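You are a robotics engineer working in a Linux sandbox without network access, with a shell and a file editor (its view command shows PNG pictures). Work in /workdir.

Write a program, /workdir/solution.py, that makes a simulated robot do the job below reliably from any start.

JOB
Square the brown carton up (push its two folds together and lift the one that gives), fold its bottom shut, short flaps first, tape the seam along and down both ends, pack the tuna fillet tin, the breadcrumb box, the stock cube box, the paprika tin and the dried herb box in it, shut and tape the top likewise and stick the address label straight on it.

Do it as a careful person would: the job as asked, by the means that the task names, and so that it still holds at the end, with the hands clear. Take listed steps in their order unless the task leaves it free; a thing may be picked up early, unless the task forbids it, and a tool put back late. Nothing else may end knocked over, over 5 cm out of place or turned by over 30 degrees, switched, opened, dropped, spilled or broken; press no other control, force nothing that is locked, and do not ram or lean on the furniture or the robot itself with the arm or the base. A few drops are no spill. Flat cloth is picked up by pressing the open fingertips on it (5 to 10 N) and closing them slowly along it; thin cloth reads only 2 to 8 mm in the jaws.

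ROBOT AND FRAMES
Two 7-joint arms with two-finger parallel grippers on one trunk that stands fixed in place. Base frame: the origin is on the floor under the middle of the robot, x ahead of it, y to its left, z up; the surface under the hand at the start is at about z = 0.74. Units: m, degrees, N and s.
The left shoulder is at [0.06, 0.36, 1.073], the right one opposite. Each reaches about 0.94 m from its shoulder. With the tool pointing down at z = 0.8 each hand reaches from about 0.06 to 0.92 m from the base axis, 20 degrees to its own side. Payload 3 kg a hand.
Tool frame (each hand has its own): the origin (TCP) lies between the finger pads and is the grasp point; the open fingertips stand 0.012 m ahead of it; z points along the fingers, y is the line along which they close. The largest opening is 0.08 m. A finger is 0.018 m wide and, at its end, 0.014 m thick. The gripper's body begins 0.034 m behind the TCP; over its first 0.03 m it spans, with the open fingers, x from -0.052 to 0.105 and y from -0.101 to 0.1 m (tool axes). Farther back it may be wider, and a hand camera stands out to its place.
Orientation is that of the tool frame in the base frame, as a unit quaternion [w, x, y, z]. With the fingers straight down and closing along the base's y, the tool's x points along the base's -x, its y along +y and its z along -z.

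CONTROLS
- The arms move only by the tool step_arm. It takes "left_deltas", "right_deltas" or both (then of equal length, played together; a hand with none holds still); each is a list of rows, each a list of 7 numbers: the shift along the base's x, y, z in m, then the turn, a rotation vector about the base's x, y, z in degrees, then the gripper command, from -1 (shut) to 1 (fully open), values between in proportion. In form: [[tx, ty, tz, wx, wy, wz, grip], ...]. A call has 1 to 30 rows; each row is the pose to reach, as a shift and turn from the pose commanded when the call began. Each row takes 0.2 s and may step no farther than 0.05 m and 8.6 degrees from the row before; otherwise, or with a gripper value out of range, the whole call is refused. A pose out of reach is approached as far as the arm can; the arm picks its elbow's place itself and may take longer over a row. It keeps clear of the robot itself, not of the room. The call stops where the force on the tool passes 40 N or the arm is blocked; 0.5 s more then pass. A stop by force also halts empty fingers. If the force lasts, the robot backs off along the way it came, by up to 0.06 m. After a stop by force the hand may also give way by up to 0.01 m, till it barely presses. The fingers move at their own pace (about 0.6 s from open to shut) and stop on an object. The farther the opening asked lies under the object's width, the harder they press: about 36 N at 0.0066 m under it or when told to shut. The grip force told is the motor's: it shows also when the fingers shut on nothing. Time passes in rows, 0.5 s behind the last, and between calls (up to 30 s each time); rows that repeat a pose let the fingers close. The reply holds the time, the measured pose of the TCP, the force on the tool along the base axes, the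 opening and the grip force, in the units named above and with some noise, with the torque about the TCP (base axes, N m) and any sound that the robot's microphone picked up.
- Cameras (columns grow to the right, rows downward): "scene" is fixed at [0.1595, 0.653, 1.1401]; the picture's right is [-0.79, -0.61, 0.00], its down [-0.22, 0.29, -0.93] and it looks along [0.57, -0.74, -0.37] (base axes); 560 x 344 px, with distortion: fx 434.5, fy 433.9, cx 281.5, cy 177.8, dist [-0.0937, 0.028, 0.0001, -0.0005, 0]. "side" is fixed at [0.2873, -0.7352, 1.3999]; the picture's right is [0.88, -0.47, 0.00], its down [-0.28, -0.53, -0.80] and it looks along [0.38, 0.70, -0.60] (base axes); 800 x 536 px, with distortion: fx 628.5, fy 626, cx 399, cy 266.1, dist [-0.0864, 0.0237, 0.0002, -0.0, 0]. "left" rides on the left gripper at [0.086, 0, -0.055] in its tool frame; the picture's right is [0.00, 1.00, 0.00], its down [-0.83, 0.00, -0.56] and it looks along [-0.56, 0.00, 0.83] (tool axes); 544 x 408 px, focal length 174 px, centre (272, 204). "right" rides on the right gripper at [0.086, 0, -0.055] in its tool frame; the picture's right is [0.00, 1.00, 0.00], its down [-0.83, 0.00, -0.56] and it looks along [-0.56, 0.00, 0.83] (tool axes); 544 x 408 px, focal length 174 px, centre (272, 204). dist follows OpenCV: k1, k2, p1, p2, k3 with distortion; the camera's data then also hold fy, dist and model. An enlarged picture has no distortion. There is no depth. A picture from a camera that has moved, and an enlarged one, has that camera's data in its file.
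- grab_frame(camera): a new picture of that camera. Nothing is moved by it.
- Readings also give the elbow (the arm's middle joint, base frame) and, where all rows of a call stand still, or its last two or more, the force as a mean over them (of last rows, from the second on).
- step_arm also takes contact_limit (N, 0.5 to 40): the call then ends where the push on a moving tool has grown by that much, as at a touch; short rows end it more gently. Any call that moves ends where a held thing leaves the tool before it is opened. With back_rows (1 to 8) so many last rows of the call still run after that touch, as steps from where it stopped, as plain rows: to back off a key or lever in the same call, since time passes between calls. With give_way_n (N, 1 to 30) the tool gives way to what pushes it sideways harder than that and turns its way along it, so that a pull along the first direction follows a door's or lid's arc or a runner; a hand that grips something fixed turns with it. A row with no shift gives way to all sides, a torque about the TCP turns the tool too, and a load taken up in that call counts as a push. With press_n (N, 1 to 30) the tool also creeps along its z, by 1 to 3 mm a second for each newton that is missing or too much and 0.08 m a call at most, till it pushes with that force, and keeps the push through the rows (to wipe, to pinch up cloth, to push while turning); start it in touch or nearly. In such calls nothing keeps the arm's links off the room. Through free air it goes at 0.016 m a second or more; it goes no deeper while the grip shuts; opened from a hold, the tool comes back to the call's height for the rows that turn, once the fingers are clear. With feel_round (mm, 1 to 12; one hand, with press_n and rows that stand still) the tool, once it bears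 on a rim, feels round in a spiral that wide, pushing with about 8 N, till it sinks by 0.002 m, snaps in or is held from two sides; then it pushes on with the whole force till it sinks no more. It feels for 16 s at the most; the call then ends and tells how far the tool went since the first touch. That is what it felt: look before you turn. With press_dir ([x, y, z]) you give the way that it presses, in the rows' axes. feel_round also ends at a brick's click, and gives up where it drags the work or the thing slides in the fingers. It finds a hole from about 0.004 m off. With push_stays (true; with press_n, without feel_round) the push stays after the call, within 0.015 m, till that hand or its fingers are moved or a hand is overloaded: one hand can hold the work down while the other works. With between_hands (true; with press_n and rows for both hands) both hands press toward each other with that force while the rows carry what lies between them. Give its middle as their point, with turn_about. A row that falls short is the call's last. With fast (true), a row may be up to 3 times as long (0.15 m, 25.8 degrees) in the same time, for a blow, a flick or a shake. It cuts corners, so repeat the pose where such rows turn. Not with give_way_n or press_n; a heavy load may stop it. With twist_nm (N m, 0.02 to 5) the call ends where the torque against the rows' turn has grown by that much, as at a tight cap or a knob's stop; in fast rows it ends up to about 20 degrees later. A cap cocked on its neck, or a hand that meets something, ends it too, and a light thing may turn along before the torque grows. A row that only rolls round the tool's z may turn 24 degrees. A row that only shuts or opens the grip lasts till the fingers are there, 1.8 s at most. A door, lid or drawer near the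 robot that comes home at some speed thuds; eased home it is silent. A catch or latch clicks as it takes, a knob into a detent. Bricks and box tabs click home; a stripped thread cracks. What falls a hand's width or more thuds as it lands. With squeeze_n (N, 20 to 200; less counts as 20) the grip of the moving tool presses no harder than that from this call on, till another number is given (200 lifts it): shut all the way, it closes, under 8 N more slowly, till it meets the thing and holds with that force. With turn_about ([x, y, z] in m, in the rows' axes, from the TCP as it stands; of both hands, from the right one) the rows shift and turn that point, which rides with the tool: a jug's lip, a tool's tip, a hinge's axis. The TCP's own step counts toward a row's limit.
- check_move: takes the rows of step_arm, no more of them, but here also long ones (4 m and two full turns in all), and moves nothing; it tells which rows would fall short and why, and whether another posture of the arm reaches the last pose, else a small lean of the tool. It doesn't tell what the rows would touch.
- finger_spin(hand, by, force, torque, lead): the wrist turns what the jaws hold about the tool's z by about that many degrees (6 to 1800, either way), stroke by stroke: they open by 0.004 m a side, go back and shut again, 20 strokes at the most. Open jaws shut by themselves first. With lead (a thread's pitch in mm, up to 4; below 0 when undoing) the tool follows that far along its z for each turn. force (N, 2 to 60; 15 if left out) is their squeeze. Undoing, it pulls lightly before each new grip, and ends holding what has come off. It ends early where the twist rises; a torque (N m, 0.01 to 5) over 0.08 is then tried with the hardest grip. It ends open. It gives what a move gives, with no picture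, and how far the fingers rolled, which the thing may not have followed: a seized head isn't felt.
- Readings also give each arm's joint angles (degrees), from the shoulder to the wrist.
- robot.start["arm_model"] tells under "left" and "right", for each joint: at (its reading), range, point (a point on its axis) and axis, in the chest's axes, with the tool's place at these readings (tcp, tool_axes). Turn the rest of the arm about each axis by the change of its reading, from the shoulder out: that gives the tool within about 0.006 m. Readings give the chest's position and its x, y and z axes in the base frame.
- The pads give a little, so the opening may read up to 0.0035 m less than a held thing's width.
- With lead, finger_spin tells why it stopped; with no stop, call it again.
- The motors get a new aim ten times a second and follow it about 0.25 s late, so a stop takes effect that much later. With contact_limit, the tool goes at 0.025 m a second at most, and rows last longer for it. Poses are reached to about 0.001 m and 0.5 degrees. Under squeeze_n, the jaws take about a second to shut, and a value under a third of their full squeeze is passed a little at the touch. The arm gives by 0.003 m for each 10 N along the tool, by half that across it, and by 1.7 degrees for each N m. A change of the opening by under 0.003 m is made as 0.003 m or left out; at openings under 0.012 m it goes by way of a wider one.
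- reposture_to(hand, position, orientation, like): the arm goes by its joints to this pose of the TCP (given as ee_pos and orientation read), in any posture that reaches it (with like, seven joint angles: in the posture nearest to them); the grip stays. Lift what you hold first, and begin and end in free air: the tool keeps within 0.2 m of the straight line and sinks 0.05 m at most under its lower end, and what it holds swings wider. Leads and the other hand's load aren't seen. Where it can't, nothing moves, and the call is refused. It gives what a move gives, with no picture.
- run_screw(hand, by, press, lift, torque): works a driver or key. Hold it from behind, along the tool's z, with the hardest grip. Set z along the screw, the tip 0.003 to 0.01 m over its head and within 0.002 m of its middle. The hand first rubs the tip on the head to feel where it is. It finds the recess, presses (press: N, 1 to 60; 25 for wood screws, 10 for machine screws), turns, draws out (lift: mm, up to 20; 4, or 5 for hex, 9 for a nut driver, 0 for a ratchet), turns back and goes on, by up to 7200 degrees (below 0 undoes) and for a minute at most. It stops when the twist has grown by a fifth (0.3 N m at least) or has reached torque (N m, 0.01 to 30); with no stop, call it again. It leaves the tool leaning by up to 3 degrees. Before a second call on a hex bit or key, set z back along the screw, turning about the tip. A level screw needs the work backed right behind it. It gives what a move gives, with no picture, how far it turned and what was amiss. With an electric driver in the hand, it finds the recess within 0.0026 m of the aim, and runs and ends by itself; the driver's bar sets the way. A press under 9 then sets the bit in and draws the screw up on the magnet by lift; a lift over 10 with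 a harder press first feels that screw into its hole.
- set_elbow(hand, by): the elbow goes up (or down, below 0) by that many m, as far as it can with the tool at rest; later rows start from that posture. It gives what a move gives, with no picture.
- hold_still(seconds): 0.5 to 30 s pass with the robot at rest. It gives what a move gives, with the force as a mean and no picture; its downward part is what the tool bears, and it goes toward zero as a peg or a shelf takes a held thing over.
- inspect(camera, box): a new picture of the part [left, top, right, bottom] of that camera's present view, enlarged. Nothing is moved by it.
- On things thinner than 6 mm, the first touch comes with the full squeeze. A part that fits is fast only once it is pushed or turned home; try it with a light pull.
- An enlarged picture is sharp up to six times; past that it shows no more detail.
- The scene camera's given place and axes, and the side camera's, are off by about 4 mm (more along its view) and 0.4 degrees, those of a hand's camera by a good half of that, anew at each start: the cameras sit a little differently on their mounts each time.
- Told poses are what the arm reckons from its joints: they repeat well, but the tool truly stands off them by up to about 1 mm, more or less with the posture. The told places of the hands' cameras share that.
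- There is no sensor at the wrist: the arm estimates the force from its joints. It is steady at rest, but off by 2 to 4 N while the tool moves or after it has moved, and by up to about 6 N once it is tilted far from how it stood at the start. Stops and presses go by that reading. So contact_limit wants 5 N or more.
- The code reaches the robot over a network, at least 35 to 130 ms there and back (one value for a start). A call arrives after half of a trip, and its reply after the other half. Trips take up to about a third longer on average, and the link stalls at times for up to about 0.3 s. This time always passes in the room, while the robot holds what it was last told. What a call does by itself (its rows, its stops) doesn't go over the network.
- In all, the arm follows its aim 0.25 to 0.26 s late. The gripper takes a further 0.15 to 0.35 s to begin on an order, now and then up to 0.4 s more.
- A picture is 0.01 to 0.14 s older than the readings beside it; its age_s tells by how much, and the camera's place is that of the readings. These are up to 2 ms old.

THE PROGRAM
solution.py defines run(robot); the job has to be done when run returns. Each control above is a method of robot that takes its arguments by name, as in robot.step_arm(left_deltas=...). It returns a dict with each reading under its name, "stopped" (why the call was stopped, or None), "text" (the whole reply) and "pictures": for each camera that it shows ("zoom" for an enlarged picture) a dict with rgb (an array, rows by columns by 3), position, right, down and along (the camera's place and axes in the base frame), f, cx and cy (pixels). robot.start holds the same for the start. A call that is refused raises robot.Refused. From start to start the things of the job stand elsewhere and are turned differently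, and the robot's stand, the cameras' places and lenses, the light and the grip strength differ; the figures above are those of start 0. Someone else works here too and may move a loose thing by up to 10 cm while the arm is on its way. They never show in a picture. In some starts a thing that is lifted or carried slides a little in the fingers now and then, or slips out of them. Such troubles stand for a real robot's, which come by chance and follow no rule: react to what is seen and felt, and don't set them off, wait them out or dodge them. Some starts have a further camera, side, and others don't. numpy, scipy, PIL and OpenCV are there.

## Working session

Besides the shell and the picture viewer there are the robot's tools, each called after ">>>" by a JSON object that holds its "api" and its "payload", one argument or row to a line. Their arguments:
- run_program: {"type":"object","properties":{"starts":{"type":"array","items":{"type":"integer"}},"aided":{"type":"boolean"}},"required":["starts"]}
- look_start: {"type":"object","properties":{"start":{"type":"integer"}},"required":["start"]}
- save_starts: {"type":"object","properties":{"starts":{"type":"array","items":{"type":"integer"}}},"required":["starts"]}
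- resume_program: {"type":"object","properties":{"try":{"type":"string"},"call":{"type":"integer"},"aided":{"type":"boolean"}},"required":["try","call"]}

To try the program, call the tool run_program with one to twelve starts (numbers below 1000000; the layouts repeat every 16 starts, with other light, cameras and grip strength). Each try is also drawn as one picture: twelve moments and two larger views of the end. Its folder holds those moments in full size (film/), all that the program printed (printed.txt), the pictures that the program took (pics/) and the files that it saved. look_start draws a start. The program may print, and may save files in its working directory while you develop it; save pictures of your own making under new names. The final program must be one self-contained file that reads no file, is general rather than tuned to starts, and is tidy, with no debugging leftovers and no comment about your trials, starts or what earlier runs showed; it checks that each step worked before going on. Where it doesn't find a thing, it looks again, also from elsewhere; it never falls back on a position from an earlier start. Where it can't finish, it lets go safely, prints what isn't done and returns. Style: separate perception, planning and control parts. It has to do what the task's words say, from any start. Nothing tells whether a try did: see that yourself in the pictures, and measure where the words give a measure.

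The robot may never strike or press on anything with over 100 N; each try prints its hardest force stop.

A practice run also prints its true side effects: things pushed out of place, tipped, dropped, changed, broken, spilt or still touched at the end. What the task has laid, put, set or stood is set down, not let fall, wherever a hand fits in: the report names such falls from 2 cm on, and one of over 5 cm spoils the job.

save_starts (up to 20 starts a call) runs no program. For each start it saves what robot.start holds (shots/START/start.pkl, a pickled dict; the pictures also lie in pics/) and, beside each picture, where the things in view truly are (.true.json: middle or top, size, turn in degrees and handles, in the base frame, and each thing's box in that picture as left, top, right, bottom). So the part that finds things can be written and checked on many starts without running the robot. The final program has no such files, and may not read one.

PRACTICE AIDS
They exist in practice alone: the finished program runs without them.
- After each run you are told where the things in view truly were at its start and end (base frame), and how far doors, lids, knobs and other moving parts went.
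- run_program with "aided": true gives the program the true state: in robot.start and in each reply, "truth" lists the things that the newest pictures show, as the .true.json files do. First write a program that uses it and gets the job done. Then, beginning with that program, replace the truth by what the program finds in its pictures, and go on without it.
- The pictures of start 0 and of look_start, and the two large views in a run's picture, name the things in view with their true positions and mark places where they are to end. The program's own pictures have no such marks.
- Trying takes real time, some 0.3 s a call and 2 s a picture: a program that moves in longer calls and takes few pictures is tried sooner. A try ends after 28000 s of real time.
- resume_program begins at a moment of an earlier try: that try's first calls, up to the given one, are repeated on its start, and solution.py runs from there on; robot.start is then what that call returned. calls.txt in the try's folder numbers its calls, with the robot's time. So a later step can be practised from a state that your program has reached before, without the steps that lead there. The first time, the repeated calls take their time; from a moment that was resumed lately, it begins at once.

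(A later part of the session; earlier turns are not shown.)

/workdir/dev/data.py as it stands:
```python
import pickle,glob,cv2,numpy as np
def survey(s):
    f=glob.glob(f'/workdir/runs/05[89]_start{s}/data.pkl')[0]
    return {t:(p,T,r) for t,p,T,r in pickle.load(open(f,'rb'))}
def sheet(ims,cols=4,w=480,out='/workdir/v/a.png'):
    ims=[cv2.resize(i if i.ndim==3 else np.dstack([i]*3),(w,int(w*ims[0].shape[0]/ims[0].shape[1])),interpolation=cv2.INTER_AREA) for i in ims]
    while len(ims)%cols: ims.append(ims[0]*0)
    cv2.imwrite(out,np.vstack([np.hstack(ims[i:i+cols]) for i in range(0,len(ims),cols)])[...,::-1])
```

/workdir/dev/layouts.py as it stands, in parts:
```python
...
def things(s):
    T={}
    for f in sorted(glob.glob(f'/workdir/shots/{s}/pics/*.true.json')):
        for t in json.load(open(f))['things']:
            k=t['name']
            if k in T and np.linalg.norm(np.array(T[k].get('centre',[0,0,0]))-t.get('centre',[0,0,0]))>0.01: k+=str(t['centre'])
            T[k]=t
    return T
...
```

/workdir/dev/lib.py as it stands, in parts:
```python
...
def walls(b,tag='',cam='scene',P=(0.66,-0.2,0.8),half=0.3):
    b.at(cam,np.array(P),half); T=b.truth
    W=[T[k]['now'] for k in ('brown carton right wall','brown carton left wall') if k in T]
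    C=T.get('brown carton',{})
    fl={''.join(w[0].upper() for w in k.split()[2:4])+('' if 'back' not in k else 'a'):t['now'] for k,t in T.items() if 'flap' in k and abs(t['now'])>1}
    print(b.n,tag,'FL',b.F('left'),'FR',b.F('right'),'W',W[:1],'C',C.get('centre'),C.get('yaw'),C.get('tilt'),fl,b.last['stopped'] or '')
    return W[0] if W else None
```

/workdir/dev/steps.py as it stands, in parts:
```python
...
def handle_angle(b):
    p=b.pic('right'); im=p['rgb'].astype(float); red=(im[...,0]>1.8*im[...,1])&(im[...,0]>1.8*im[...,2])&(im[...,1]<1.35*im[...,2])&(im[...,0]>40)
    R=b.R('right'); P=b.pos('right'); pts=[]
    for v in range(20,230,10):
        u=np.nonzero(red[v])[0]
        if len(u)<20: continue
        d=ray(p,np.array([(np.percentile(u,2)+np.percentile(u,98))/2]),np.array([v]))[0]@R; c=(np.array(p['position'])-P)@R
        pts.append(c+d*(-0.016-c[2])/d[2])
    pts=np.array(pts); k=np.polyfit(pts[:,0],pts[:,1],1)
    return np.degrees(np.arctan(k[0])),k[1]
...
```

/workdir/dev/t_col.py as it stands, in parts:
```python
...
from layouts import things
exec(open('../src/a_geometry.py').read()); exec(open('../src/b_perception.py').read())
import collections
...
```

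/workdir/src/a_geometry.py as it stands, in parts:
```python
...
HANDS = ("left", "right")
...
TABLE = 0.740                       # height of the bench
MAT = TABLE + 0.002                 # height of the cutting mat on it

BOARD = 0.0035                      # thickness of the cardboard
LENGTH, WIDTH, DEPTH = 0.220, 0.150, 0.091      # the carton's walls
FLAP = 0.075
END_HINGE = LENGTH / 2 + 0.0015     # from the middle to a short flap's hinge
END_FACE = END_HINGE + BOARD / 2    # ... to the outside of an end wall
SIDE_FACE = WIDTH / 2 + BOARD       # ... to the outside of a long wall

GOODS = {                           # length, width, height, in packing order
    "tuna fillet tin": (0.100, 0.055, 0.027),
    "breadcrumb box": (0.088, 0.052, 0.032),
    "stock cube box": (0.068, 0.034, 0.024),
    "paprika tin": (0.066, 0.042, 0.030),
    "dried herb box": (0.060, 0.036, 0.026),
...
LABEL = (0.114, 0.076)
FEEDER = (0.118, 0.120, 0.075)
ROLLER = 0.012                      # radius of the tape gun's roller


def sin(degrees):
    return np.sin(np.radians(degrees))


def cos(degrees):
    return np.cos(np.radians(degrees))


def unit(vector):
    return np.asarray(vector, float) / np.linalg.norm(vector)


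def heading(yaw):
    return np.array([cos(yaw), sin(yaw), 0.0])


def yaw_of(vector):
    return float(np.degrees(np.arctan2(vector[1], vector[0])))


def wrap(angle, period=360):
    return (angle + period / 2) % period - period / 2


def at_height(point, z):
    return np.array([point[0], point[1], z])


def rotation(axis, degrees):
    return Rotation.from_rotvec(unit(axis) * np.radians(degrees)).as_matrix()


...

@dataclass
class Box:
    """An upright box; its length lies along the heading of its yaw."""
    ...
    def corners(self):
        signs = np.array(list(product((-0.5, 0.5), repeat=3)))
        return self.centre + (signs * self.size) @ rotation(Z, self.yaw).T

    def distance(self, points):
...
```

```bash
cd /workdir; python - <<'E'
s=open('src/a_geometry.py').read()
s=s.replace('''MAT = TABLE + 0.002                 # height of the cutting mat on it
''','''MAT = TABLE + 0.002                 # height of the cutting mat on it
MAT_SIZE = (0.330, 0.420)
''')
s=s.replace('''FLAP = 0.075
END_HINGE = LENGTH / 2 + 0.0015     # from the middle to a short flap's hinge
END_FACE = END_HINGE + BOARD / 2    # ... to the outside of an end wall
SIDE_FACE = WIDTH / 2 + BOARD       # ... to the outside of a long wall
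''','''FLAP = 0.075
WALLS = ("far", "left", "near", "right")        # the short ones are far and near
''')
s=s.replace('''FEEDER = (0.118, 0.120, 0.075)
ROLLER = 0.012                      # radius of the tape gun's roller
''','''FEEDER = (0.118, 0.120, 0.075)
ROLL, HUB, ROLLER = 0.054, 0.030, 0.012         # radii on the tape gun
GUN_TOP = TABLE + 0.054                         # the gun lies on its side
GRIP_FROM_HUB = np.array([-0.077, -0.025, -0.028])
HANDLE_FROM_HUB = np.array([-0.128, -0.025, -0.025])
ROLLER_FROM_GRIP = np.array([0.1805, -0.036, 0.002])
''')
s=s.replace('''def rotation(axis, degrees):''','''def grid(xs, ys, z):
    return np.stack(np.broadcast_arrays(np.asarray(xs)[:, None], ys, z), axis=-1)


def rotation(axis, degrees):''')
s=s.replace('''@dataclass
class Box:''','''CORNERS = np.array(list(product((-1, 1), repeat=3)))


@dataclass(frozen=True)
class Box:''')
s=s.replace('''        signs = np.array(list(product((-0.5, 0.5), repeat=3)))
        return self.centre + (signs * self.size) @ rotation(Z, self.yaw).T
''','''        return self.centre + (CORNERS * self.size / 2) @ rotation(Z, self.yaw).T
''')
s+='''

@dataclass(frozen=True)
class Carton:
    """The carton as a tube of four walls, which lies on a long wall or stands on an end."""
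    x: float
    y: float
    yaw: float                      # heading of the long walls
    skew: float = 90.0              # angle between long and short walls
    lying: bool = False
    on_flaps: bool = False          # it stands on its open flaps
    flaps: tuple = (0, 0, 0, 0)     # inward fold of the upper flaps, in the order of WALLS

    @property
    def along(self):
        return heading(self.yaw)

    @property
    def across(self):
        return Z if self.lying else heading(self.yaw + 90)

    @property
    def slant(self):
        """Direction of the short walls."""
        return self.along * cos(self.skew) + self.across * sin(self.skew)

    @property
    def axis(self):
        return heading(self.yaw - 90) if self.lying else Z

    @property
    def centre(self):
        standing = DEPTH / 2 + (FLAP if self.on_flaps else BOARD / 2)
        return np.array([self.x, self.y, MAT + (BOARD + WIDTH / 2 * sin(self.skew) if self.lying else standing)])

    @property
    def lid(self):
        """Middle of the upper face when the flaps are shut."""
        return self.centre + self.axis * (DEPTH + BOARD) / 2

    def wall(self, name):
        """Middle, outward normal, half-length and half-height of a wall, the last two as vectors."""
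        sign = 1 if name in ("far", "left") else -1
        if name in ("left", "right"):
            outward = sign * self.across
            inside = self.centre + sign * self.slant * WIDTH / 2
            return inside + outward * BOARD / 2, outward, self.along * LENGTH / 2, self.axis * DEPTH / 2
        outward = sign * (self.along * sin(self.skew) - self.across * cos(self.skew))
        inside = self.centre + sign * self.along * LENGTH / 2
        return inside + outward * BOARD / 2, outward, self.slant * WIDTH / 2, self.axis * (DEPTH / 2 - BOARD)

    def flap(self, name, fold, end=1):
        """Hinge, direction and outward normal of a flap at this fold."""
        middle, outward, _, height = self.wall(name)
        up = self.axis * end
        return middle + height * end, up * cos(fold) - outward * sin(fold), outward * cos(fold) + up * sin(fold)

    def fold(self, name):
        return self.flaps[WALLS.index(name)]

    def with_folds(self, **folds):
        return replace(self, flaps=tuple(folds.get(name, self.fold(name)) for name in WALLS))

    def panels(self):
        """Each wall and flap as a thin box: its middle and its three half-edges."""
        panels = []
        for name, fold in zip(WALLS, self.flaps):
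            middle, outward, length, height = self.wall(name)
            panels.append([middle, length, height, outward * BOARD / 2])
            for end, angle in ((1, fold), (-1, 0 if self.lying or self.on_flaps else 90)):
                hinge, direction, normal = self.flap(name, angle, end)
                panels.append([hinge + direction * FLAP / 2, length - unit(length) * 0.003,
                               direction * FLAP / 2, normal * BOARD / 2])
        return np.array(panels)
'''
open('src/a_geometry.py','w').write(s)
E
cat > src/b_perception.py <<'E'


# =============================================================================
# Perception
# =============================================================================

WOOD = np.array([0.418, 0.335, 0.247])      # shares of red, green and blue in the bench
# Each colour is a stretch, from pale to deep, in the plane of
# (red less blue, green less their mean), both as shares of the sum.
COLOURS = {
    "blue": ((-0.045, -0.003), (-0.32, -0.012)),
    "yellow": ((0.075, 0.020), (0.38, 0.095)),
    "green": ((0.000, 0.028), (-0.03, 0.220)),
    "red": ((0.045, -0.020), (0.55, -0.200)),
    "purple": ((-0.018, -0.032), (-0.14, -0.200)),
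    "brown": ((0.150, 0.001), (0.23, 0.001)),
    "orange": ((0.330, -0.008), (0.55, -0.030)),
    "mat": ((-0.045, 0.055), (-0.075, 0.070)),
    "grey": ((-0.020, 0.000), (0.02, 0.000)),
}
PACKAGING = dict(zip(GOODS, ("blue", "yellow", "green", "red", "purple")))
FRINGES = {"red": "purple", "yellow": "green", "green": "mat"}      # colour: whose blurred rim mimics it


def morph(mask, operation, size):
    kernel = cv2.getStructuringElement(cv2.MORPH_ELLIPSE, (size, size))
    return cv2.morphologyEx(mask.astype(np.uint8), operation, kernel) > 0


def hulls(mask, least_area):
    contours = cv2.findContours(mask.astype(np.uint8), cv2.RETR_EXTERNAL, cv2.CHAIN_APPROX_SIMPLE)[0]
    return [cv2.convexHull(c)[:, 0].astype(float) for c in contours if cv2.contourArea(c) >= least_area]


def white_balance(picture):
    """Gains that give the bench its true colour and a brightness of one half."""
    rgb = picture["rgb"].astype(np.float32) / 255
    hue, saturation, value = cv2.split(cv2.cvtColor(rgb, cv2.COLOR_RGB2HSV))
    wood = rgb[(hue > 15) & (hue < 50) & (saturation > 0.28) & (saturation < 0.6) & (value > 0.25)]
    if len(wood) < 2000:
        return np.ones(3, np.float32)
    total = wood.sum(axis=1, keepdims=True)
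    return (WOOD / np.median(wood / total, axis=0) * 1.5 / np.median(total)).astype(np.float32)


class View:
    """A picture of a hand's camera, with its geometry and its colours."""

    def __init__(self, picture, gains, mount):
        self.picture = picture
        self.focal = picture["f"]
        self.middle = np.array([picture["cx"], picture["cy"]]) - 0.5
        self.origin, self.axes = self.placed(mount)
        rgb = cv2.GaussianBlur(picture["rgb"].astype(np.float32) / 255 * gains, (0, 0), 0.7)
        red, green, blue = cv2.split(rgb)
        total = red + green + blue + 0.01
        self.shape = total.shape
        self.brightness = total / 3
        warm, leafy = (red - blue) / total, (green - (red + blue) / 2) / total * 2.5
        self.tone = np.dstack([warm, leafy, 0.4 * np.log(total + 0.3)])
        self.unlike = {}
        for colour, ((x0, y0), (x1, y1)) in COLOURS.items():
            x, y, dx, dy = warm - x0, leafy - y0 * 2.5, x1 - x0, (y1 - y0) * 2.5
            depth = np.clip((x * dx + y * dy) / (dx * dx + dy * dy), 0, 1)
            self.unlike[colour] = np.hypot(x - depth * dx, y - depth * dy)
        self.least_unlike = np.min(list(self.unlike.values()), axis=0)

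    def placed(self, mount):
        """The camera's place and axes, given the shift and turn of its mount."""
        axes = np.array([self.picture[name] for name in ("right", "down", "along")])
        turn = Rotation.from_rotvec(np.radians(mount[3:])).as_matrix()
        return np.array(self.picture["position"]) + mount[:3] @ axes, turn @ axes

    def pixels(self, points, mount=None):
        origin, axes = (self.origin, self.axes) if mount is None else self.placed(mount)
        local = (points - origin) @ axes.T
        return self.middle + self.focal * local[..., :2] / np.maximum(local[..., 2:], 1e-2)

    def on_plane(self, pixels, z):
        rays = (np.asarray(pixels, float) - self.middle) / self.focal @ self.axes[:2] + self.axes[2]
        return self.origin + rays * (z - self.origin[2]) / np.minimum(rays[..., 2:], -1e-3)

    def scale(self, points):
        """Pixels per metre at these points."""
        return self.focal / np.maximum((points - self.origin) @ self.axes[2], 1e-2)

    def shows(self, pixels, margin=0):
        return np.all((pixels >= margin) & (pixels <= np.array(self.shape[::-1]) - 1 - margin), axis=-1)

    def sample(self, image, pixels):
        places = pixels.reshape(len(pixels), -1, 2).astype(np.float32)
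        values = cv2.remap(image.astype(np.float32), places, None, cv2.INTER_LINEAR)
        return values.reshape(pixels.shape[:-1] + image.shape[2:])

    def mask(self, colour):
        return (self.unlike[colour] <= self.least_unlike) & (self.brightness > 0.1)

    def share(self, colour, points):
        """How much of each of these points shows this colour."""
        return self.sample(self.mask(colour), self.pixels(points))

    def outlines(self, colour, least_area):
        """The convex outlines of the patches of one colour."""
        mask = self.mask(colour)
        if colour in FRINGES:
            mask &= ~morph(morph(self.mask(FRINGES[colour]), cv2.MORPH_OPEN, 5), cv2.MORPH_DILATE, 7)
        core = morph(morph(mask, cv2.MORPH_CLOSE, 3), cv2.MORPH_OPEN, 5)
        rim = self.unlike[colour] < np.minimum(self.unlike["brown"], self.unlike["mat"])
        return hulls(morph(core, cv2.MORPH_CLOSE, 9) | (morph(core, cv2.MORPH_DILATE, 5) & rim), least_area)

    def inside(self, outline):
        return cv2.fillConvexPoly(np.zeros(self.shape, np.uint8), outline.astype(np.int32), 1) > 0

    def edges_near(self, ends, reach, image):
        """For short strokes in the picture: their normals, the offset of the best edge and its strength."""
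        tangents = ends[:, 1] - ends[:, 0]
        tangents /= np.linalg.norm(tangents, axis=1, keepdims=True) + 1e-9
        normals = tangents[:, ::-1] * [1, -1]
        offsets = np.arange(-reach - 1.5, reach + 1.6, 0.5)
        places = ends[:, :1] + normals[:, None] * offsets[:, None]
        profile = np.mean([self.sample(image, places + tangents[:, None] * slide) for slide in (-3, -1, 1, 3)], axis=0)
        steps = np.linalg.norm((profile[:, 6:] - profile[:, :-6]).reshape(len(ends), len(offsets) - 6, -1), axis=2)
        best = np.argmax(steps * (1 - 0.4 * (offsets[3:-3] / reach) ** 2), axis=1)
        return normals, offsets[3:-3][best], steps.max(axis=1) * self.shows(places[:, [0, -1]], 3).all(axis=1)


def fit_outline(view, outline, points_of, starts):
    """Fit a convex solid to a convex outline; gives its parameters and the misfit in metres."""
    angles = np.arange(0, 360, 10)
    directions = np.array([cos(angles), sin(angles)])
    extent = (outline @ directions).max(axis=0)

    def misfit(parameters):
        points = points_of(parameters)
        return ((view.pixels(points) @ directions).max(axis=0) - extent) / view.scale(points[0]) * 1000

    best = min((least_squares(misfit, start, loss="soft_l1", x_scale="jac", max_nfev=25) for start in starts),
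               key=lambda result: result.cost)
    return best.x, np.sqrt(np.mean(best.fun ** 2)) / 1000


def fit_edges(views, images, strokes_of, start, spread, reaches, least_step, seen_at=None):
    """Pull a model onto the edges in pictures; gives its parameters and the share of strokes that found an edge.

    strokes_of(parameters) gives for each view the pixels of both ends of short strokes along the model's edges,
    seen_at(parameters) those of them that should show, and spread how far each parameter may be off.
    """
    start, spread = np.array(start, float), np.array(spread, float)
    parameters, support = start, 0.0
    for reach in reaches:
        matches, expected = [], 0
        seen = seen_at(parameters) if seen_at else [True] * len(views)
        for view, image, ends, wanted in zip(views, images, strokes_of(parameters), seen):
            chosen = np.flatnonzero(wanted & view.shows(ends[:, 0], reach + 5))
            normals, offsets, steps = view.edges_near(ends[chosen] if len(chosen) else ends[:1], reach, image)
            found = np.flatnonzero(steps[:len(chosen)] > least_step)
            targets = ends[chosen[found], 0] + normals[found] * offsets[found, None]
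            matches.append((chosen[found], normals[found], targets))
            expected += len(chosen)

        def misfits(values):
            return np.concatenate([np.sum((ends[chosen, 0] - targets) * normals, axis=1)
                                   for ends, (chosen, normals, targets) in zip(strokes_of(values), matches)])

        weights = 0.4 / np.sqrt(1 + (misfits(parameters) / (0.4 * reach)) ** 2)
        scaled = least_squares(lambda v: np.r_[misfits(start + v * spread) * weights, v],
                               (parameters - start) / spread, loss="soft_l1", f_scale=0.5, max_nfev=4).x
        parameters = start + scaled * spread
        support = np.sum(np.abs(misfits(parameters)) < 2) / max(expected, 1)
    return parameters, support


def rectangle_strokes(centre, yaw, size, count=24):
    corners = centre + (np.array([[-1, -1, 0], [1, -1, 0], [1, 1, 0], [-1, 1, 0]]) * [*size, 0] / 2) @ rotation(Z, yaw).T
    sides = np.roll(corners, -1, axis=0) - corners
    shares = np.linspace(0.05, 0.95, count)[:, None] + [0, 0.01]
    return (corners[:, None, None] + sides[:, None, None] * shares[..., None]).reshape(-1, 2, 3)


def find_mat(view):
    """The middle of the cutting mat, roughly."""
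    cell = 0.005
    points = grid(np.arange(0.3, 1.1, cell), np.arange(-0.9, 0.5, cell), MAT)
    cover = cv2.boxFilter(view.share("mat", points), -1, tuple(round(side / cell) for side in MAT_SIZE[::-1]),
                          borderType=cv2.BORDER_CONSTANT)
    return points[cover >= 0.99 * cover.max()].mean(axis=0) if cover.max() > 0.12 else None


def calibrate_mounts(views, hands, mat):
    """How each hand's camera sits on its mount, from how the views disagree about the mat; and the mat's middle."""
    def mounts_of(values):
        return dict(zip(HANDS, values[3:].reshape(2, 6)))

    def strokes_of(values):
        strokes = rectangle_strokes(at_height(values, MAT), values[2], MAT_SIZE, 40)
        return [view.pixels(strokes, mounts_of(values)[hand]) for view, hand in zip(views, hands)]

    images = [cv2.GaussianBlur(view.mask("mat").astype(np.float32), (0, 0), 0.8) for view in views]
    values, _ = fit_edges(views, images, strokes_of, np.r_[mat[:2], np.zeros(13)],
                          [0.02, 0.02, 2] + [0.002, 0.002, 0.003, 0.25, 0.25, 0.25] * 2, (14, 8, 4, 3, 2, 2), 0.6)
    return mounts_of(values), at_height(values, MAT)


def find_good(view, name):
    """The packet of this name, resting on the bench or the mat."""
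    size, found = GOODS[name], []

    def box_of(values):
        return Box(at_height(values, TABLE + size[2] / 2), values[2], size)

    for outline in view.outlines(PACKAGING[name], 60):
        rough = view.on_plane(outline.mean(axis=0), TABLE + size[2] / 2)
        area = cv2.contourArea(outline.astype(np.float32)) / view.scale(rough) ** 2
        inside = view.inside(outline)
        if not (0.4 < area / (size[0] * size[1]) < 4 and view.shows(outline, 2).all()
                and view.mask(PACKAGING[name])[inside].mean() > 0.55 and np.median(view.brightness[inside]) > 0.22):
            continue
        values, misfit = fit_outline(view, outline, lambda v: box_of(v).corners(),
                                     [(*rough[:2], yaw) for yaw in (0, 60, 120)])
        found.append((misfit, box_of(values)))
    misfit, box = min(found, key=lambda item: item[0], default=(1, None))
    return box if misfit < 0.0045 else None


def find_gun(view):
    """The tape gun on the bench, as a box round its roll that is turned as the gun points."""
    angles = np.arange(0, 360, 10)
    circle = np.column_stack([cos(angles), sin(angles), 0 * angles])
    for outline in view.outlines("red", 150):
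        rough = view.on_plane(outline.mean(axis=0), GUN_TOP)
        if view.share("orange", (rough + circle * (ROLL + HUB) / 2)[None]).mean() < 0.7:
            continue
        values, misfit = fit_outline(view, outline, lambda v: at_height(v, GUN_TOP) + circle * HUB, [rough[:2]])
        hub = at_height(values, GUN_TOP)
        handle = grid(np.linspace(-0.055, 0.035, 19), np.linspace(-0.016, 0.016, 17), 0) + HANDLE_FROM_HUB
        yaws = np.arange(-90, 90, 0.5)
        cover = view.share("red", np.array([hub + handle @ rotation(Z, yaw).T for yaw in yaws])).mean(axis=(1, 2))
        if misfit < 0.003 and cover.max() > 0.5:
            return Box(hub - Z * 0.026, np.average(yaws, weights=np.maximum(cover - 0.6 * cover.max(), 0)),
                       (2 * ROLL, 2 * ROLL, 0.052))
    return None


def find_label(view, z):
    """The address label, lying level at this height; its yaw points away from the robot."""
    def strokes_of(values):
        return [view.pixels(rectangle_strokes(at_height(values, z), values[2], LABEL))]

    white = (view.brightness > 0.55) & (view.unlike["grey"] < 0.07)
    for outline in hulls(morph(morph(white, cv2.MORPH_CLOSE, 7), cv2.MORPH_OPEN, 15), 400):
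        corners = cv2.boxPoints(cv2.minAreaRect(view.on_plane(outline, z)[:, :2].astype(np.float32) * 1000)) / 1000
        short, long = sorted(np.diff(corners[:3], axis=0), key=np.linalg.norm)
        if abs(np.linalg.norm(long) - LABEL[0]) < 0.02 and abs(np.linalg.norm(short) - LABEL[1]) < 0.02:
            values, support = fit_edges([view], [view.tone], strokes_of, [*corners.mean(axis=0), yaw_of(long)],
                                        (0.01, 0.01, 10), (8, 4, 3), 0.06)
            if support > 0.4:
                return Box(at_height(values, z), wrap(values[2], 180), (*LABEL, 0.001))
    return None
E
cat > dev/t_goods.py <<'E'
from data import *
from layouts import things
exec(open('../src/a_geometry.py').read()); exec(open('../src/b_perception.py').read())
np.set_printoptions(precision=1,suppress=True)
import time
for s in range(16):
    D=survey(s); T=things(s); G={h:white_balance(D['wide_'+h][0]) for h in HANDS}; V=lambda t,h,m=np.zeros(6):View(D[t][0],G[h],m)
    for t in D:
        for x in D[t][1]: T.setdefault(x['name'],x)
    mat=find_mat(V('wide_right','right')); t0=time.time()
    M,mat2=calibrate_mounts([V('wide_right','right'),V('wide_left','left'),V('flat','right')],['right','left','right'],mat)
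    print(s,mat*1000,mat2*1000,{h:np.r_[M[h][:3]*1000,M[h][3:]] for h in M},round(time.time()-t0,2))
    for tag in('goods','goods2'):
        v=V(tag,'left',M['left']); print('    ',end='')
        for n in GOODS:
            b=find_good(v,n)
            print(n[:4],None if b is None else ((b.centre-T[n]['centre'])[:2]*1000,round(wrap(b.yaw-T[n]['yaw'],180))),end=' | ')
        print()
    print('    ',end='')
    for tag in('wide_right','gun'):
        g=find_gun(V(tag,'right',M['right'])); t=T['red tape gun']
        print('gun',None if g is None else ((g.centre-t['centre']-rotation(Z,t['yaw'])@[0.04,0.009,0])[:2]*1000,round(g.yaw-t['yaw'],1)),end=' ')
    for tag in('goods','label','goods2'):
        g=find_label(V(tag,'left',M['left']),0.815); t=T['address label']
        print('label',None if g is None else ((g.centre-t['centre'])[:2]*1000,round(g.yaw-t['yaw']-90,1)),end=' ')
    print()
E
cd dev; python t_goods.py 2>&1 | sed 's/array//g'
```

```text
Traceback (most recent call last):
  File "/workdir/dev/t_goods.py", line 9, in <module>
    for x in D[t][1]: T.setdefault(x['name'],x)
                                   ~^^^^^^^^
TypeError: string indices must be integers, not 'str'
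```

```bash
cd /workdir/dev; sed -i "s/for x in D\[t\]\[1\]: /for x in D[t][1].values(): /" t_goods.py; python t_goods.py 2>&1 | sed 's/array//g'
```

```text
0 [ 702.5 -175.   742. ] [ 701.6 -177.9  742. ] {'left': ([10.4, -0.5, -0.3, -0. , -0.1, -0.1]), 'right': ([ -3.9,   6.8, -11.4,   0.1,   0. ,  -0. ])} 0.15
    tuna (([5. , 9.1]), -1) | brea (([3.6, 9.7]), 0) | stoc (([4.3, 9.9]), 1) | papr (([ 3.9, 10.1]), 3) | drie (([4.6, 8.9]), 0) | 
    tuna None | brea (([ 3.9, 10.6]), 0) | stoc (([ 4.4, 10.4]), 2) | papr (([ 3.9, 11. ]), 0) | drie (([4.8, 8.6]), 2) | 
    gun None gun None label (([  81.7, -154.1]), np.float64(8.2)) label (([2.1, 9.8]), np.float64(0.1)) label (([1.6, 9.9]), np.float64(0.1)) 
1 [ 700. -275.  742.] [ 697.6 -289.1  742. ] {'left': ([ 0.2,  2. , -0.6,  0.2, -0. ,  0.2]), 'right': ([-0.1, -0.9, -0.1, -0.1,  0. , -0. ])} 0.15
    tuna (([ 0.8, -0.7]), 0) | brea (([ 0. , -1.9]), 1) | stoc (([ 0.7, -2.5]), 1) | papr (([ 0.9, -0.9]), 1) | drie (([ 0.5, -1.4]), 0) | 
    tuna (([ 1.6, -1.1]), 0) | brea (([ 0.4, -1.7]), 1) | stoc (([ 0. , -1.5]), 2) | papr (([ 1. , -0.6]), 1) | drie (([ 1.4, -2.2]), -1) | 
    gun None gun None label (([-1.1, -1. ]), np.float64(0.4)) label (([-0.7, -1.3]), np.float64(0.4)) label (([-1.2, -0.9]), np.float64(0.5)) 
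2 [ 697.7 -276.4  742. ] [ 694.2 -281.3  742. ] {'left': ([ 1.8, -0.2, -1.3, -0. , -0. , -0. ]), 'right': ([ -1.5,   5.3, -15.8,   0.1,   0.2,   0. ])} 0.15
    tuna (([-1.4,  3.1]), 0) | brea (([-3.3,  3.9]), 0) | stoc (([-2.1,  3.6]), -3) | papr (([-4.6,  2.1]), -2) | drie (([-2. ,  4.2]), -2) | 
    tuna (([ 0.5, -0.3]), -1) | brea (([-2.,  3.]), 0) | stoc (([-1.4,  4.2]), -1) | papr (([-3.2,  1.7]), -5) | drie None | 
    gun None gun None label (([-7.2,  5.3]), np.float64(-0.2)) label (([-5.5,  3.6]), np.float64(-0.2)) label (([-5.8,  3.5]), np.float64(-0.2)) 
3 [ 697.2 -276.1  742. ] [ 697.4 -291.5  742. ] {'left': ([ 0.6, -0.5, -2.7, -0. ,  0. , -0.1]), 'right': ([-0.5,  0.5,  3.9,  0.2,  0. , -0. ])} 0.17
    tuna (([ 0.3, -2.3]), 0) | brea (([ 2. , -1.9]), 1) | stoc (([-0.1, -3.1]), 0) | papr (([ 0.4, -2.2]), -3) | drie (([ 7.2, -7.3]), 4) | 
    tuna None | brea (([ 1., -0.]), -1) | stoc (([-0.9, -1.2]), 0) | papr (([ 0.8, -2.2]), 1) | drie (([ 7.2, -6.4]), 6) | 
    gun None gun None label (([ 0.5, -3.7]), np.float64(0.2)) label (([-0.5, -2.8]), np.float64(0.2)) label (([-0.7, -2.8]), np.float64(0.1)) 
4 [ 700.  -227.5  742. ] [ 697.5 -240.5  742. ] {'left': ([-0.1, -0. , -0.1, -0. ,  0. , -0. ]), 'right': ([ 0.2, -0.4,  6.4, -0. , -0. ,  0. ])} 0.16
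    tuna (([ 0.5, -0.8]), 0) | brea (([ 0.9, -0.7]), 0) | stoc (([ 0.6, -2. ]), 0) | papr (([-0.1, -1.8]), 1) | drie (([ 0.5, -1.7]), 2) | 
    tuna (([ 0.6, -1.4]), 0) | brea (([ 0.1, -0.5]), 0) | stoc (([ 0.2, -0.4]), 0) | papr (([-1.4,  0.1]), 0) | drie (([-0.1, -1.4]), 2) | 
    gun None gun None label (([-0.7, -2. ]), np.float64(0.1)) label (([-1.4, -1.4]), np.float64(0.2)) label (([-2. , -1.4]), np.float64(-0.0)) 
5 [ 707.5 -275.   742. ] [ 698.5 -287.2  742. ] {'left': ([ 0.4, -0.2,  0.5, -0. , -0.1,  0. ]), 'right': ([-0.3, -0.1,  1. , -0. ,  0. , -0. ])} 0.15
    tuna (([2.4, 2. ]), 0) | brea (([1.8, 1. ]), 0) | stoc (([ 2. , -0.3]), 1) | papr (([1.5, 1.2]), 2) | drie (([ 3.6, -0.5]), 0) | 
    tuna (([2.5, 1.8]), -1) | brea (([1.2, 2.2]), -1) | stoc None | papr (([1.6, 1.7]), 1) | drie (([ 3. , -0.2]), -1) | 
    gun None gun None label (([0.6, 0.9]), np.float64(0.1)) label (([-1.1, -4.6]), np.float64(0.1)) label (([0.9, 1.3]), np.float64(0.4)) 
6 [ 702.5 -277.5  742. ] [ 697.9 -289.9  742. ] {'left': ([-0. ,  0.9, -0. ,  0.1, -0. ,  0.1]), 'right': ([ 0.1, -0.4, -1.2, -0. , -0.1, -0. ])} 0.15
    tuna (([-0.1, -1.2]), 0) | brea (([ 0.5, -0.3]), -1) | stoc None | papr (([ 2.4, -3.8]), -3) | drie (([ 0.5, -1.9]), 1) | 
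    tuna None | brea (([-0.1,  0.2]), 0) | stoc None | papr (([ 1.6, -4.3]), -4) | drie (([ 0.2, -1.2]), 1) | 
    gun None gun None label (([-0.2, -1.6]), np.float64(-0.5)) label (([-0.6, -1.3]), np.float64(-0.3)) label (([-1. , -1.2]), np.float64(-0.4)) 
7 [ 700.  -272.5  742. ] [ 696.1 -287.8  742. ] {'left': ([ 0.5,  0.4,  0.9,  0. , -0.1,  0.1]), 'right': ([-0.3, -1.4,  0.9, -0.1,  0.1, -0. ])} 0.16
    tuna (([-0.7, -1.4]), 0) | brea (([-1.9, -1.3]), 0) | stoc (([-0.3, -1.3]), 0) | papr (([-1.5, -1. ]), 2) | drie (([-1.5, -1.3]), 1) | 
    tuna (([ 1.3, -2.9]), -1) | brea (([-1.3, -2. ]), 0) | stoc (([-0.1, -0.6]), 0) | papr (([-0.8, -1.3]), 0) | drie (([-0.7, -1.4]), 0) | 
    gun None gun None label (([-4.4,  0.1]), np.float64(-0.1)) label (([-3.2, -0.8]), np.float64(-0.0)) label (([-3.7, -0.7]), np.float64(0.2)) 
8 [ 697.5 -177.5  742. ] [ 697.3 -179.   742. ] {'left': ([ 7.7,  0. ,  0.3,  0. , -0.1, -0.1]), 'right': ([ -4.5,   0.3, -15.4,  -0.1,  -0.1,  -0.1])} 0.15
    tuna (([1.5, 4.5]), 0) | brea (([-0.4,  6. ]), -1) | stoc (([1.1, 6.7]), 0) | papr (([-0. ,  6.9]), 0) | drie (([-1.7,  6.4]), 0) | 
    tuna None | brea (([0.3, 6.3]), -1) | stoc (([2.4, 6.7]), 0) | papr (([1.3, 6.9]), 2) | drie (([-0.2,  6.5]), 0) | 
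    gun None gun None label (([ 106. , -133.4]), np.float64(18.9)) label (([-1.8,  6.3]), np.float64(0.1)) label (([-2.3,  6.4]), np.float64(0.1)) 
9 [ 700.  -282.5  742. ] [ 698.5 -289.5  742. ] {'left': ([-1.6, -0.3,  0.6, -0.1,  0. , -0. ]), 'right': ([ 2.2,  0.3, -0.6,  0. , -0.2, -0.1])} 0.15
    tuna (([ 0.2, -1. ]), 1) | brea (([-0.3, -1.2]), 0) | stoc (([ 1.3, -3.2]), -2) | papr (([ 0.3, -2. ]), 1) | drie (([ 0.8, -1.8]), -2) | 
    tuna (([ 0.9, -2.6]), 0) | brea (([-0. , -0.9]), 0) | stoc None | papr (([-0. , -1.3]), 0) | drie (([ 1.1, -2.4]), -2) | 
    gun None gun None label (([-1.8, -0.8]), np.float64(-0.3)) label (([-1.5, -0.7]), np.float64(-0.2)) label (([-2.1, -0.7]), np.float64(-0.2)) 
10 [ 700.  -277.5  742. ] [ 696.  -284.2  742. ] {'left': ([ 1.6, -0.8,  0.5, -0.1, -0.2, -0. ]), 'right': ([-1.3,  4.7, -8.6,  0.2,  0.3, -0. ])} 0.15
    tuna (([0.4, 4.7]), 0) | brea (([2.4, 4. ]), 0) | stoc (([-0.2,  3.2]), 1) | papr (([0.4, 4.7]), 2) | drie (([1.5, 3.3]), 1) | 
    tuna (([-0.5,  4.4]), -1) | brea (([2.6, 6.5]), 1) | stoc None | papr (([-0.5,  5.4]), 1) | drie (([1.8, 5.1]), 1) | 
    gun None gun None label (([-0.3,  4.2]), np.float64(1.0)) label (([0.5, 3.5]), np.float64(-0.1)) label (([-0.1,  4. ]), np.float64(0.0)) 
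11 [ 700. -330.  742.] [ 697.6 -343.2  742. ] {'left': ([ 0.1,  0.6,  0.2,  0. , -0.1,  0.2]), 'right': ([ 0. , -0.7,  0.1, -0. ,  0. , -0.1])} 0.15
    tuna (([ 3.4, -3.4]), 2) | brea (([ 4.7, -3.5]), -1) | stoc (([ 1.2, -4.6]), 2) | papr (([ 1.4, -3.8]), 0) | drie (([ 2.5, -4.9]), 2) | 
    tuna (([ 1.4, -2.9]), -1) | brea (([ 3.5, -3.1]), 0) | stoc None | papr (([ 0.5, -2.7]), 1) | drie (([ 2.2, -3.1]), -2) | 
    gun None gun None label (([-0.4, -4. ]), np.float64(0.6)) label (([-0. , -3.7]), np.float64(-0.0)) label (([-1.8, -3.6]), np.float64(0.1)) 
12 [ 700. -325.  742.] [ 696.9 -338.9  742. ] {'left': ([ 0.7,  0.4,  0. ,  0.1, -0.1,  0. ]), 'right': ([-0.6, -1.1,  4.1, -0.1,  0.1,  0. ])} 0.16
    tuna (([ 0.5, -2. ]), -1) | brea (([-0.2, -2.8]), 0) | stoc (([-0.3, -3. ]), 3) | papr (([ 0.1, -0.7]), 1) | drie (([ 0.1, -3.2]), -6) | 
    tuna (([ 1.2, -3.7]), -1) | brea (([ 0.4, -2. ]), -1) | stoc (([-0.3, -2.4]), 6) | papr None | drie None | 
    gun None gun None label (([-2.4, -1.5]), np.float64(-0.2)) label (([-1.5, -1.6]), np.float64(-0.0)) label (([-1.7, -1.7]), np.float64(0.0)) 
13 [ 680.  -277.5  742. ] [ 697.  -284.3  742. ] {'left': ([ 6.4, -1.4,  0.6, -0.1, -0.3, -0.1]), 'right': ([-2.6,  5.1, -8.7,  0.4,  0.3,  0. ])} 0.15
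    tuna (([1.3, 6. ]), 0) | brea (([2.9, 5.3]), 0) | stoc (([3.9, 4. ]), 0) | papr (([1.5, 4.1]), -2) | drie (([3.8, 6.8]), -1) | 
    tuna (([-0. ,  6.5]), -1) | brea (([1. , 8.3]), 0) | stoc (([2.1, 6.2]), 0) | papr (([-0.2,  5.8]), 0) | drie (([3. , 9.4]), 1) | 
    gun None gun None label (([3.4, 4.5]), np.float64(0.8)) label (([ 129.8, -112.4]), np.float64(9.6)) label (([2.2, 6.2]), np.float64(0.7)) 
14 [ 700.  -372.5  742. ] [ 699.6 -387.   742. ] {'left': ([-0. ,  0.1, -2. , -0. ,  0.1,  0.1]), 'right': ([ 0.1, -0.1,  3.9, -0. ,  0. , -0. ])} 0.15
    tuna (([4.7, 1.2]), 2) | brea (([3.8, 1.3]), 0) | stoc None | papr (([3.4, 1.8]), 3) | drie (([5.3, 0.6]), 0) | 
    tuna (([4.6, 1.4]), 0) | brea (([4. , 3.1]), 0) | stoc None | papr (([3.4, 2.2]), 1) | drie (([5.7, 2.3]), 1) | 
    gun None gun None label None label (([2.6, 1. ]), np.float64(-0.1)) label (([2. , 1.4]), np.float64(0.0)) 
15 [ 700. -275.  742.] [ 697.7 -290.1  742. ] {'left': ([-0. ,  0.4, -0.5,  0.1,  0. ,  0. ]), 'right': ([ 0.1, -0.8,  2.1, -0.1, -0. , -0. ])} 0.17
    tuna (([ 0.9, -3.1]), 0) | brea (([-0.7, -3.6]), 0) | stoc (([ 1.3, -4. ]), 3) | papr (([ 3.4, -2.2]), -6) | drie (([ 1.2, -2.9]), 2) | 
    tuna None | brea (([ 0.4, -3.2]), 0) | stoc (([ 1.4, -2.3]), 1) | papr (([ 0.9, -2.4]), 0) | drie (([ 1.5, -3.1]), -1) | 
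    gun None gun None label (([-2. , -1.8]), np.float64(-0.5)) label (([-1.6, -2.5]), np.float64(-0.4)) label (([-1.8, -2.6]), np.float64(-0.4)) 
```

```bash
cd /workdir/dev; cat > t_mat.py <<'E'
from data import *
from layouts import things
exec(open('../src/a_geometry.py').read()); exec(open('../src/b_perception.py').read())
np.set_printoptions(precision=1,suppress=True)
ims=[]
for s in range(16):
    D=survey(s); T=things(s); G={h:white_balance(D['wide_'+h][0]) for h in HANDS}; V=lambda t,h,m=np.zeros(6):View(D[t][0],G[h],m)
    v=V('wide_right','right'); mat=find_mat(v); views=[v,V('wide_left','left')]
    images = [cv2.GaussianBlur(view.mask("mat").astype(np.float32), (0, 0), 0.8) for view in views]
    for k in (0,1):
      val,su=fit_edges(views[k:k+1],images[k:k+1],lambda p:[views[k].pixels(rectangle_strokes(at_height(p,MAT),p[2],p[3:5],40))],[*mat[:2],0,.33,.42],[.02,.02,2,.03,.03],(14,8,4,3,2),0.6)
      print(s,np.array([val[0]-val[3]/2,val[0]+val[3]/2,val[1]-val[4]/2,val[1]+val[4]/2,val[3],val[4]])*1000,round(val[2],1),round(su,2),end=' ')
    g=V('gun','right'); t=D['gun'][1]['red tape gun']; hub=at_height(t['centre'],GUN_TOP)+rotation(Z,t['yaw'])@[0.04,0.009,0]
    a=np.arange(0,360,10); c=np.column_stack([cos(a),sin(a),0*a])
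    print([ (np.median(g.sample(g.tone,g.pixels((hub+c*r)[None]))[0],axis=0)[:2]/[1,2.5]*100) for r in(0.02,0.042)])
    if s<8:
        pal=np.array([(0,0,255),(255,255,0),(0,255,0),(255,0,0),(160,0,200),(130,90,50),(255,140,0),(0,120,100),(128,128,128)],np.uint8)
        for w in (v,g): ims.append(pal[np.argmin(list(w.unlike.values()),axis=0)])
sheet(ims,4,480)
E
python t_mat.py
```

```text
0 [ 535.7  864.6 -379.2   20.6  328.9  399.9] -0.4 0.68 0 [ 538.1  868.  -382.2   20.2  330.   402.5] -0.1 0.66 [array([ 34. , -16.1]), array([31.1, -0.5])]
1 [ 535.   863.1 -478.3  -80.5  328.1  397.8] 0.0 0.82 1 [ 528.2  853.3 -489.2  -77.4  325.1  411.8] -0.3 0.87 [array([ 25.8, -12.4]), array([22.3, -0.9])]
2 [ 533.5  858.3 -478.9  -80.5  324.8  398.4] -0.0 0.69 2 [ 530.4  856.5 -488.5  -73.5  326.1  415. ] -0.2 0.65 [array([ 37.6, -17.9]), array([36.3, -0.5])]
3 [ 530.3  857.  -478.2  -80.9  326.8  397.3] -0.3 0.72 3 [ 535.2  862.6 -479.2  -81.2  327.4  398. ] -0.2 0.9 [array([ 36.7, -17.6]), array([34.9, -0.4])]
4 [ 531.6  863.7 -432.2  -28.2  332.2  404. ] 0.0 0.68 4 [ 533.   863.4 -429.6  -30.   330.5  399.5] 0.1 0.62 [array([ 29.8, -14.6]), array([26.8, -0.7])]
5 [ 533.4  861.4 -476.6  -77.4  328.   399.2] -0.0 0.6 5 [ 532.4  865.  -482.7  -79.   332.6  403.6] -0.3 0.72 [array([ 25.9, -12.4]), array([24., -1.])]
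6 [ 535.   859.6 -477.1  -83.5  324.6  393.7] -0.1 0.6 6 [ 530.1  859.3 -477.2  -79.5  329.2  397.7] -0.2 0.74 [array([ 35.1, -16.9]), array([34.5, -0.5])]
7 [ 533.5  861.  -475.8  -77.1  327.5  398.7] 0.3 0.78 7 [ 528.3  858.6 -481.3  -79.6  330.2  401.8] -0.2 0.87 [array([ 40. , -19.4]), array([36.2, -0.5])]
8 [ 530.   858.3 -380.6   19.4  328.3  400. ] -0.0 0.68 8 [ 532.2  862.  -376.8   21.9  329.8  398.8] 0.1 0.65 [array([ 38.8, -18.4]), array([35.1, -0.8])]
9 [ 534.2  860.  -481.6  -86.1  325.8  395.5] 0.1 0.71 9 [ 533.6  866.2 -485.4  -77.9  332.6  407.4] 0.1 0.68 [array([ 40.5, -19.6]), array([36.3, -0.4])]
10 [ 532.   864.7 -484.1  -78.9  332.8  405.2] -0.0 0.69 10 [ 531.7  864.6 -491.3  -79.   332.9  412.3] -0.3 0.55 [array([ 36.4, -17.7]), array([34.3, -0.3])]
11 [ 534.2  863.1 -532.4 -134.2  328.9  398.2] -0.1 0.71 11 [ 529.1  857.5 -544.5 -133.2  328.4  411.3] -0.7 0.73 [array([ 35.2, -16.7]), array([35.3, -0.2])]
12 [ 532.6  863.2 -527.3 -126.6  330.6  400.7] -0.2 0.71 12 [ 530.9  859.3 -528.4 -130.3  328.4  398.1] -0.2 1.0 [array([ 34.7, -16.2]), array([32.9, -0.1])]
13 [ 529.8  850.4 -482.   -78.5  320.6  403.6] -0.1 0.62 13 [ 533.4  866.1 -494.7  -85.5  332.7  409.2] -0.3 0.54 [array([ 37.1, -17.4]), array([35.1,  0. ])]
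14 [ 533.3  865.  -577.5 -177.2  331.7  400.3] 0.0 0.78 14 [ 534.8  862.3 -586.6 -174.7  327.5  411.9] -0.5 0.98 [array([ 27.4, -13.2]), array([25.4, -0.5])]
15 [ 534.2  863.1 -480.2  -80.9  328.8  399.3] -0.0 0.79 15 [ 532.6  860.9 -476.4  -79.2  328.2  397.2] 0.1 0.87 [array([ 31.2, -15.1]), array([29.6, -0.6])]
```

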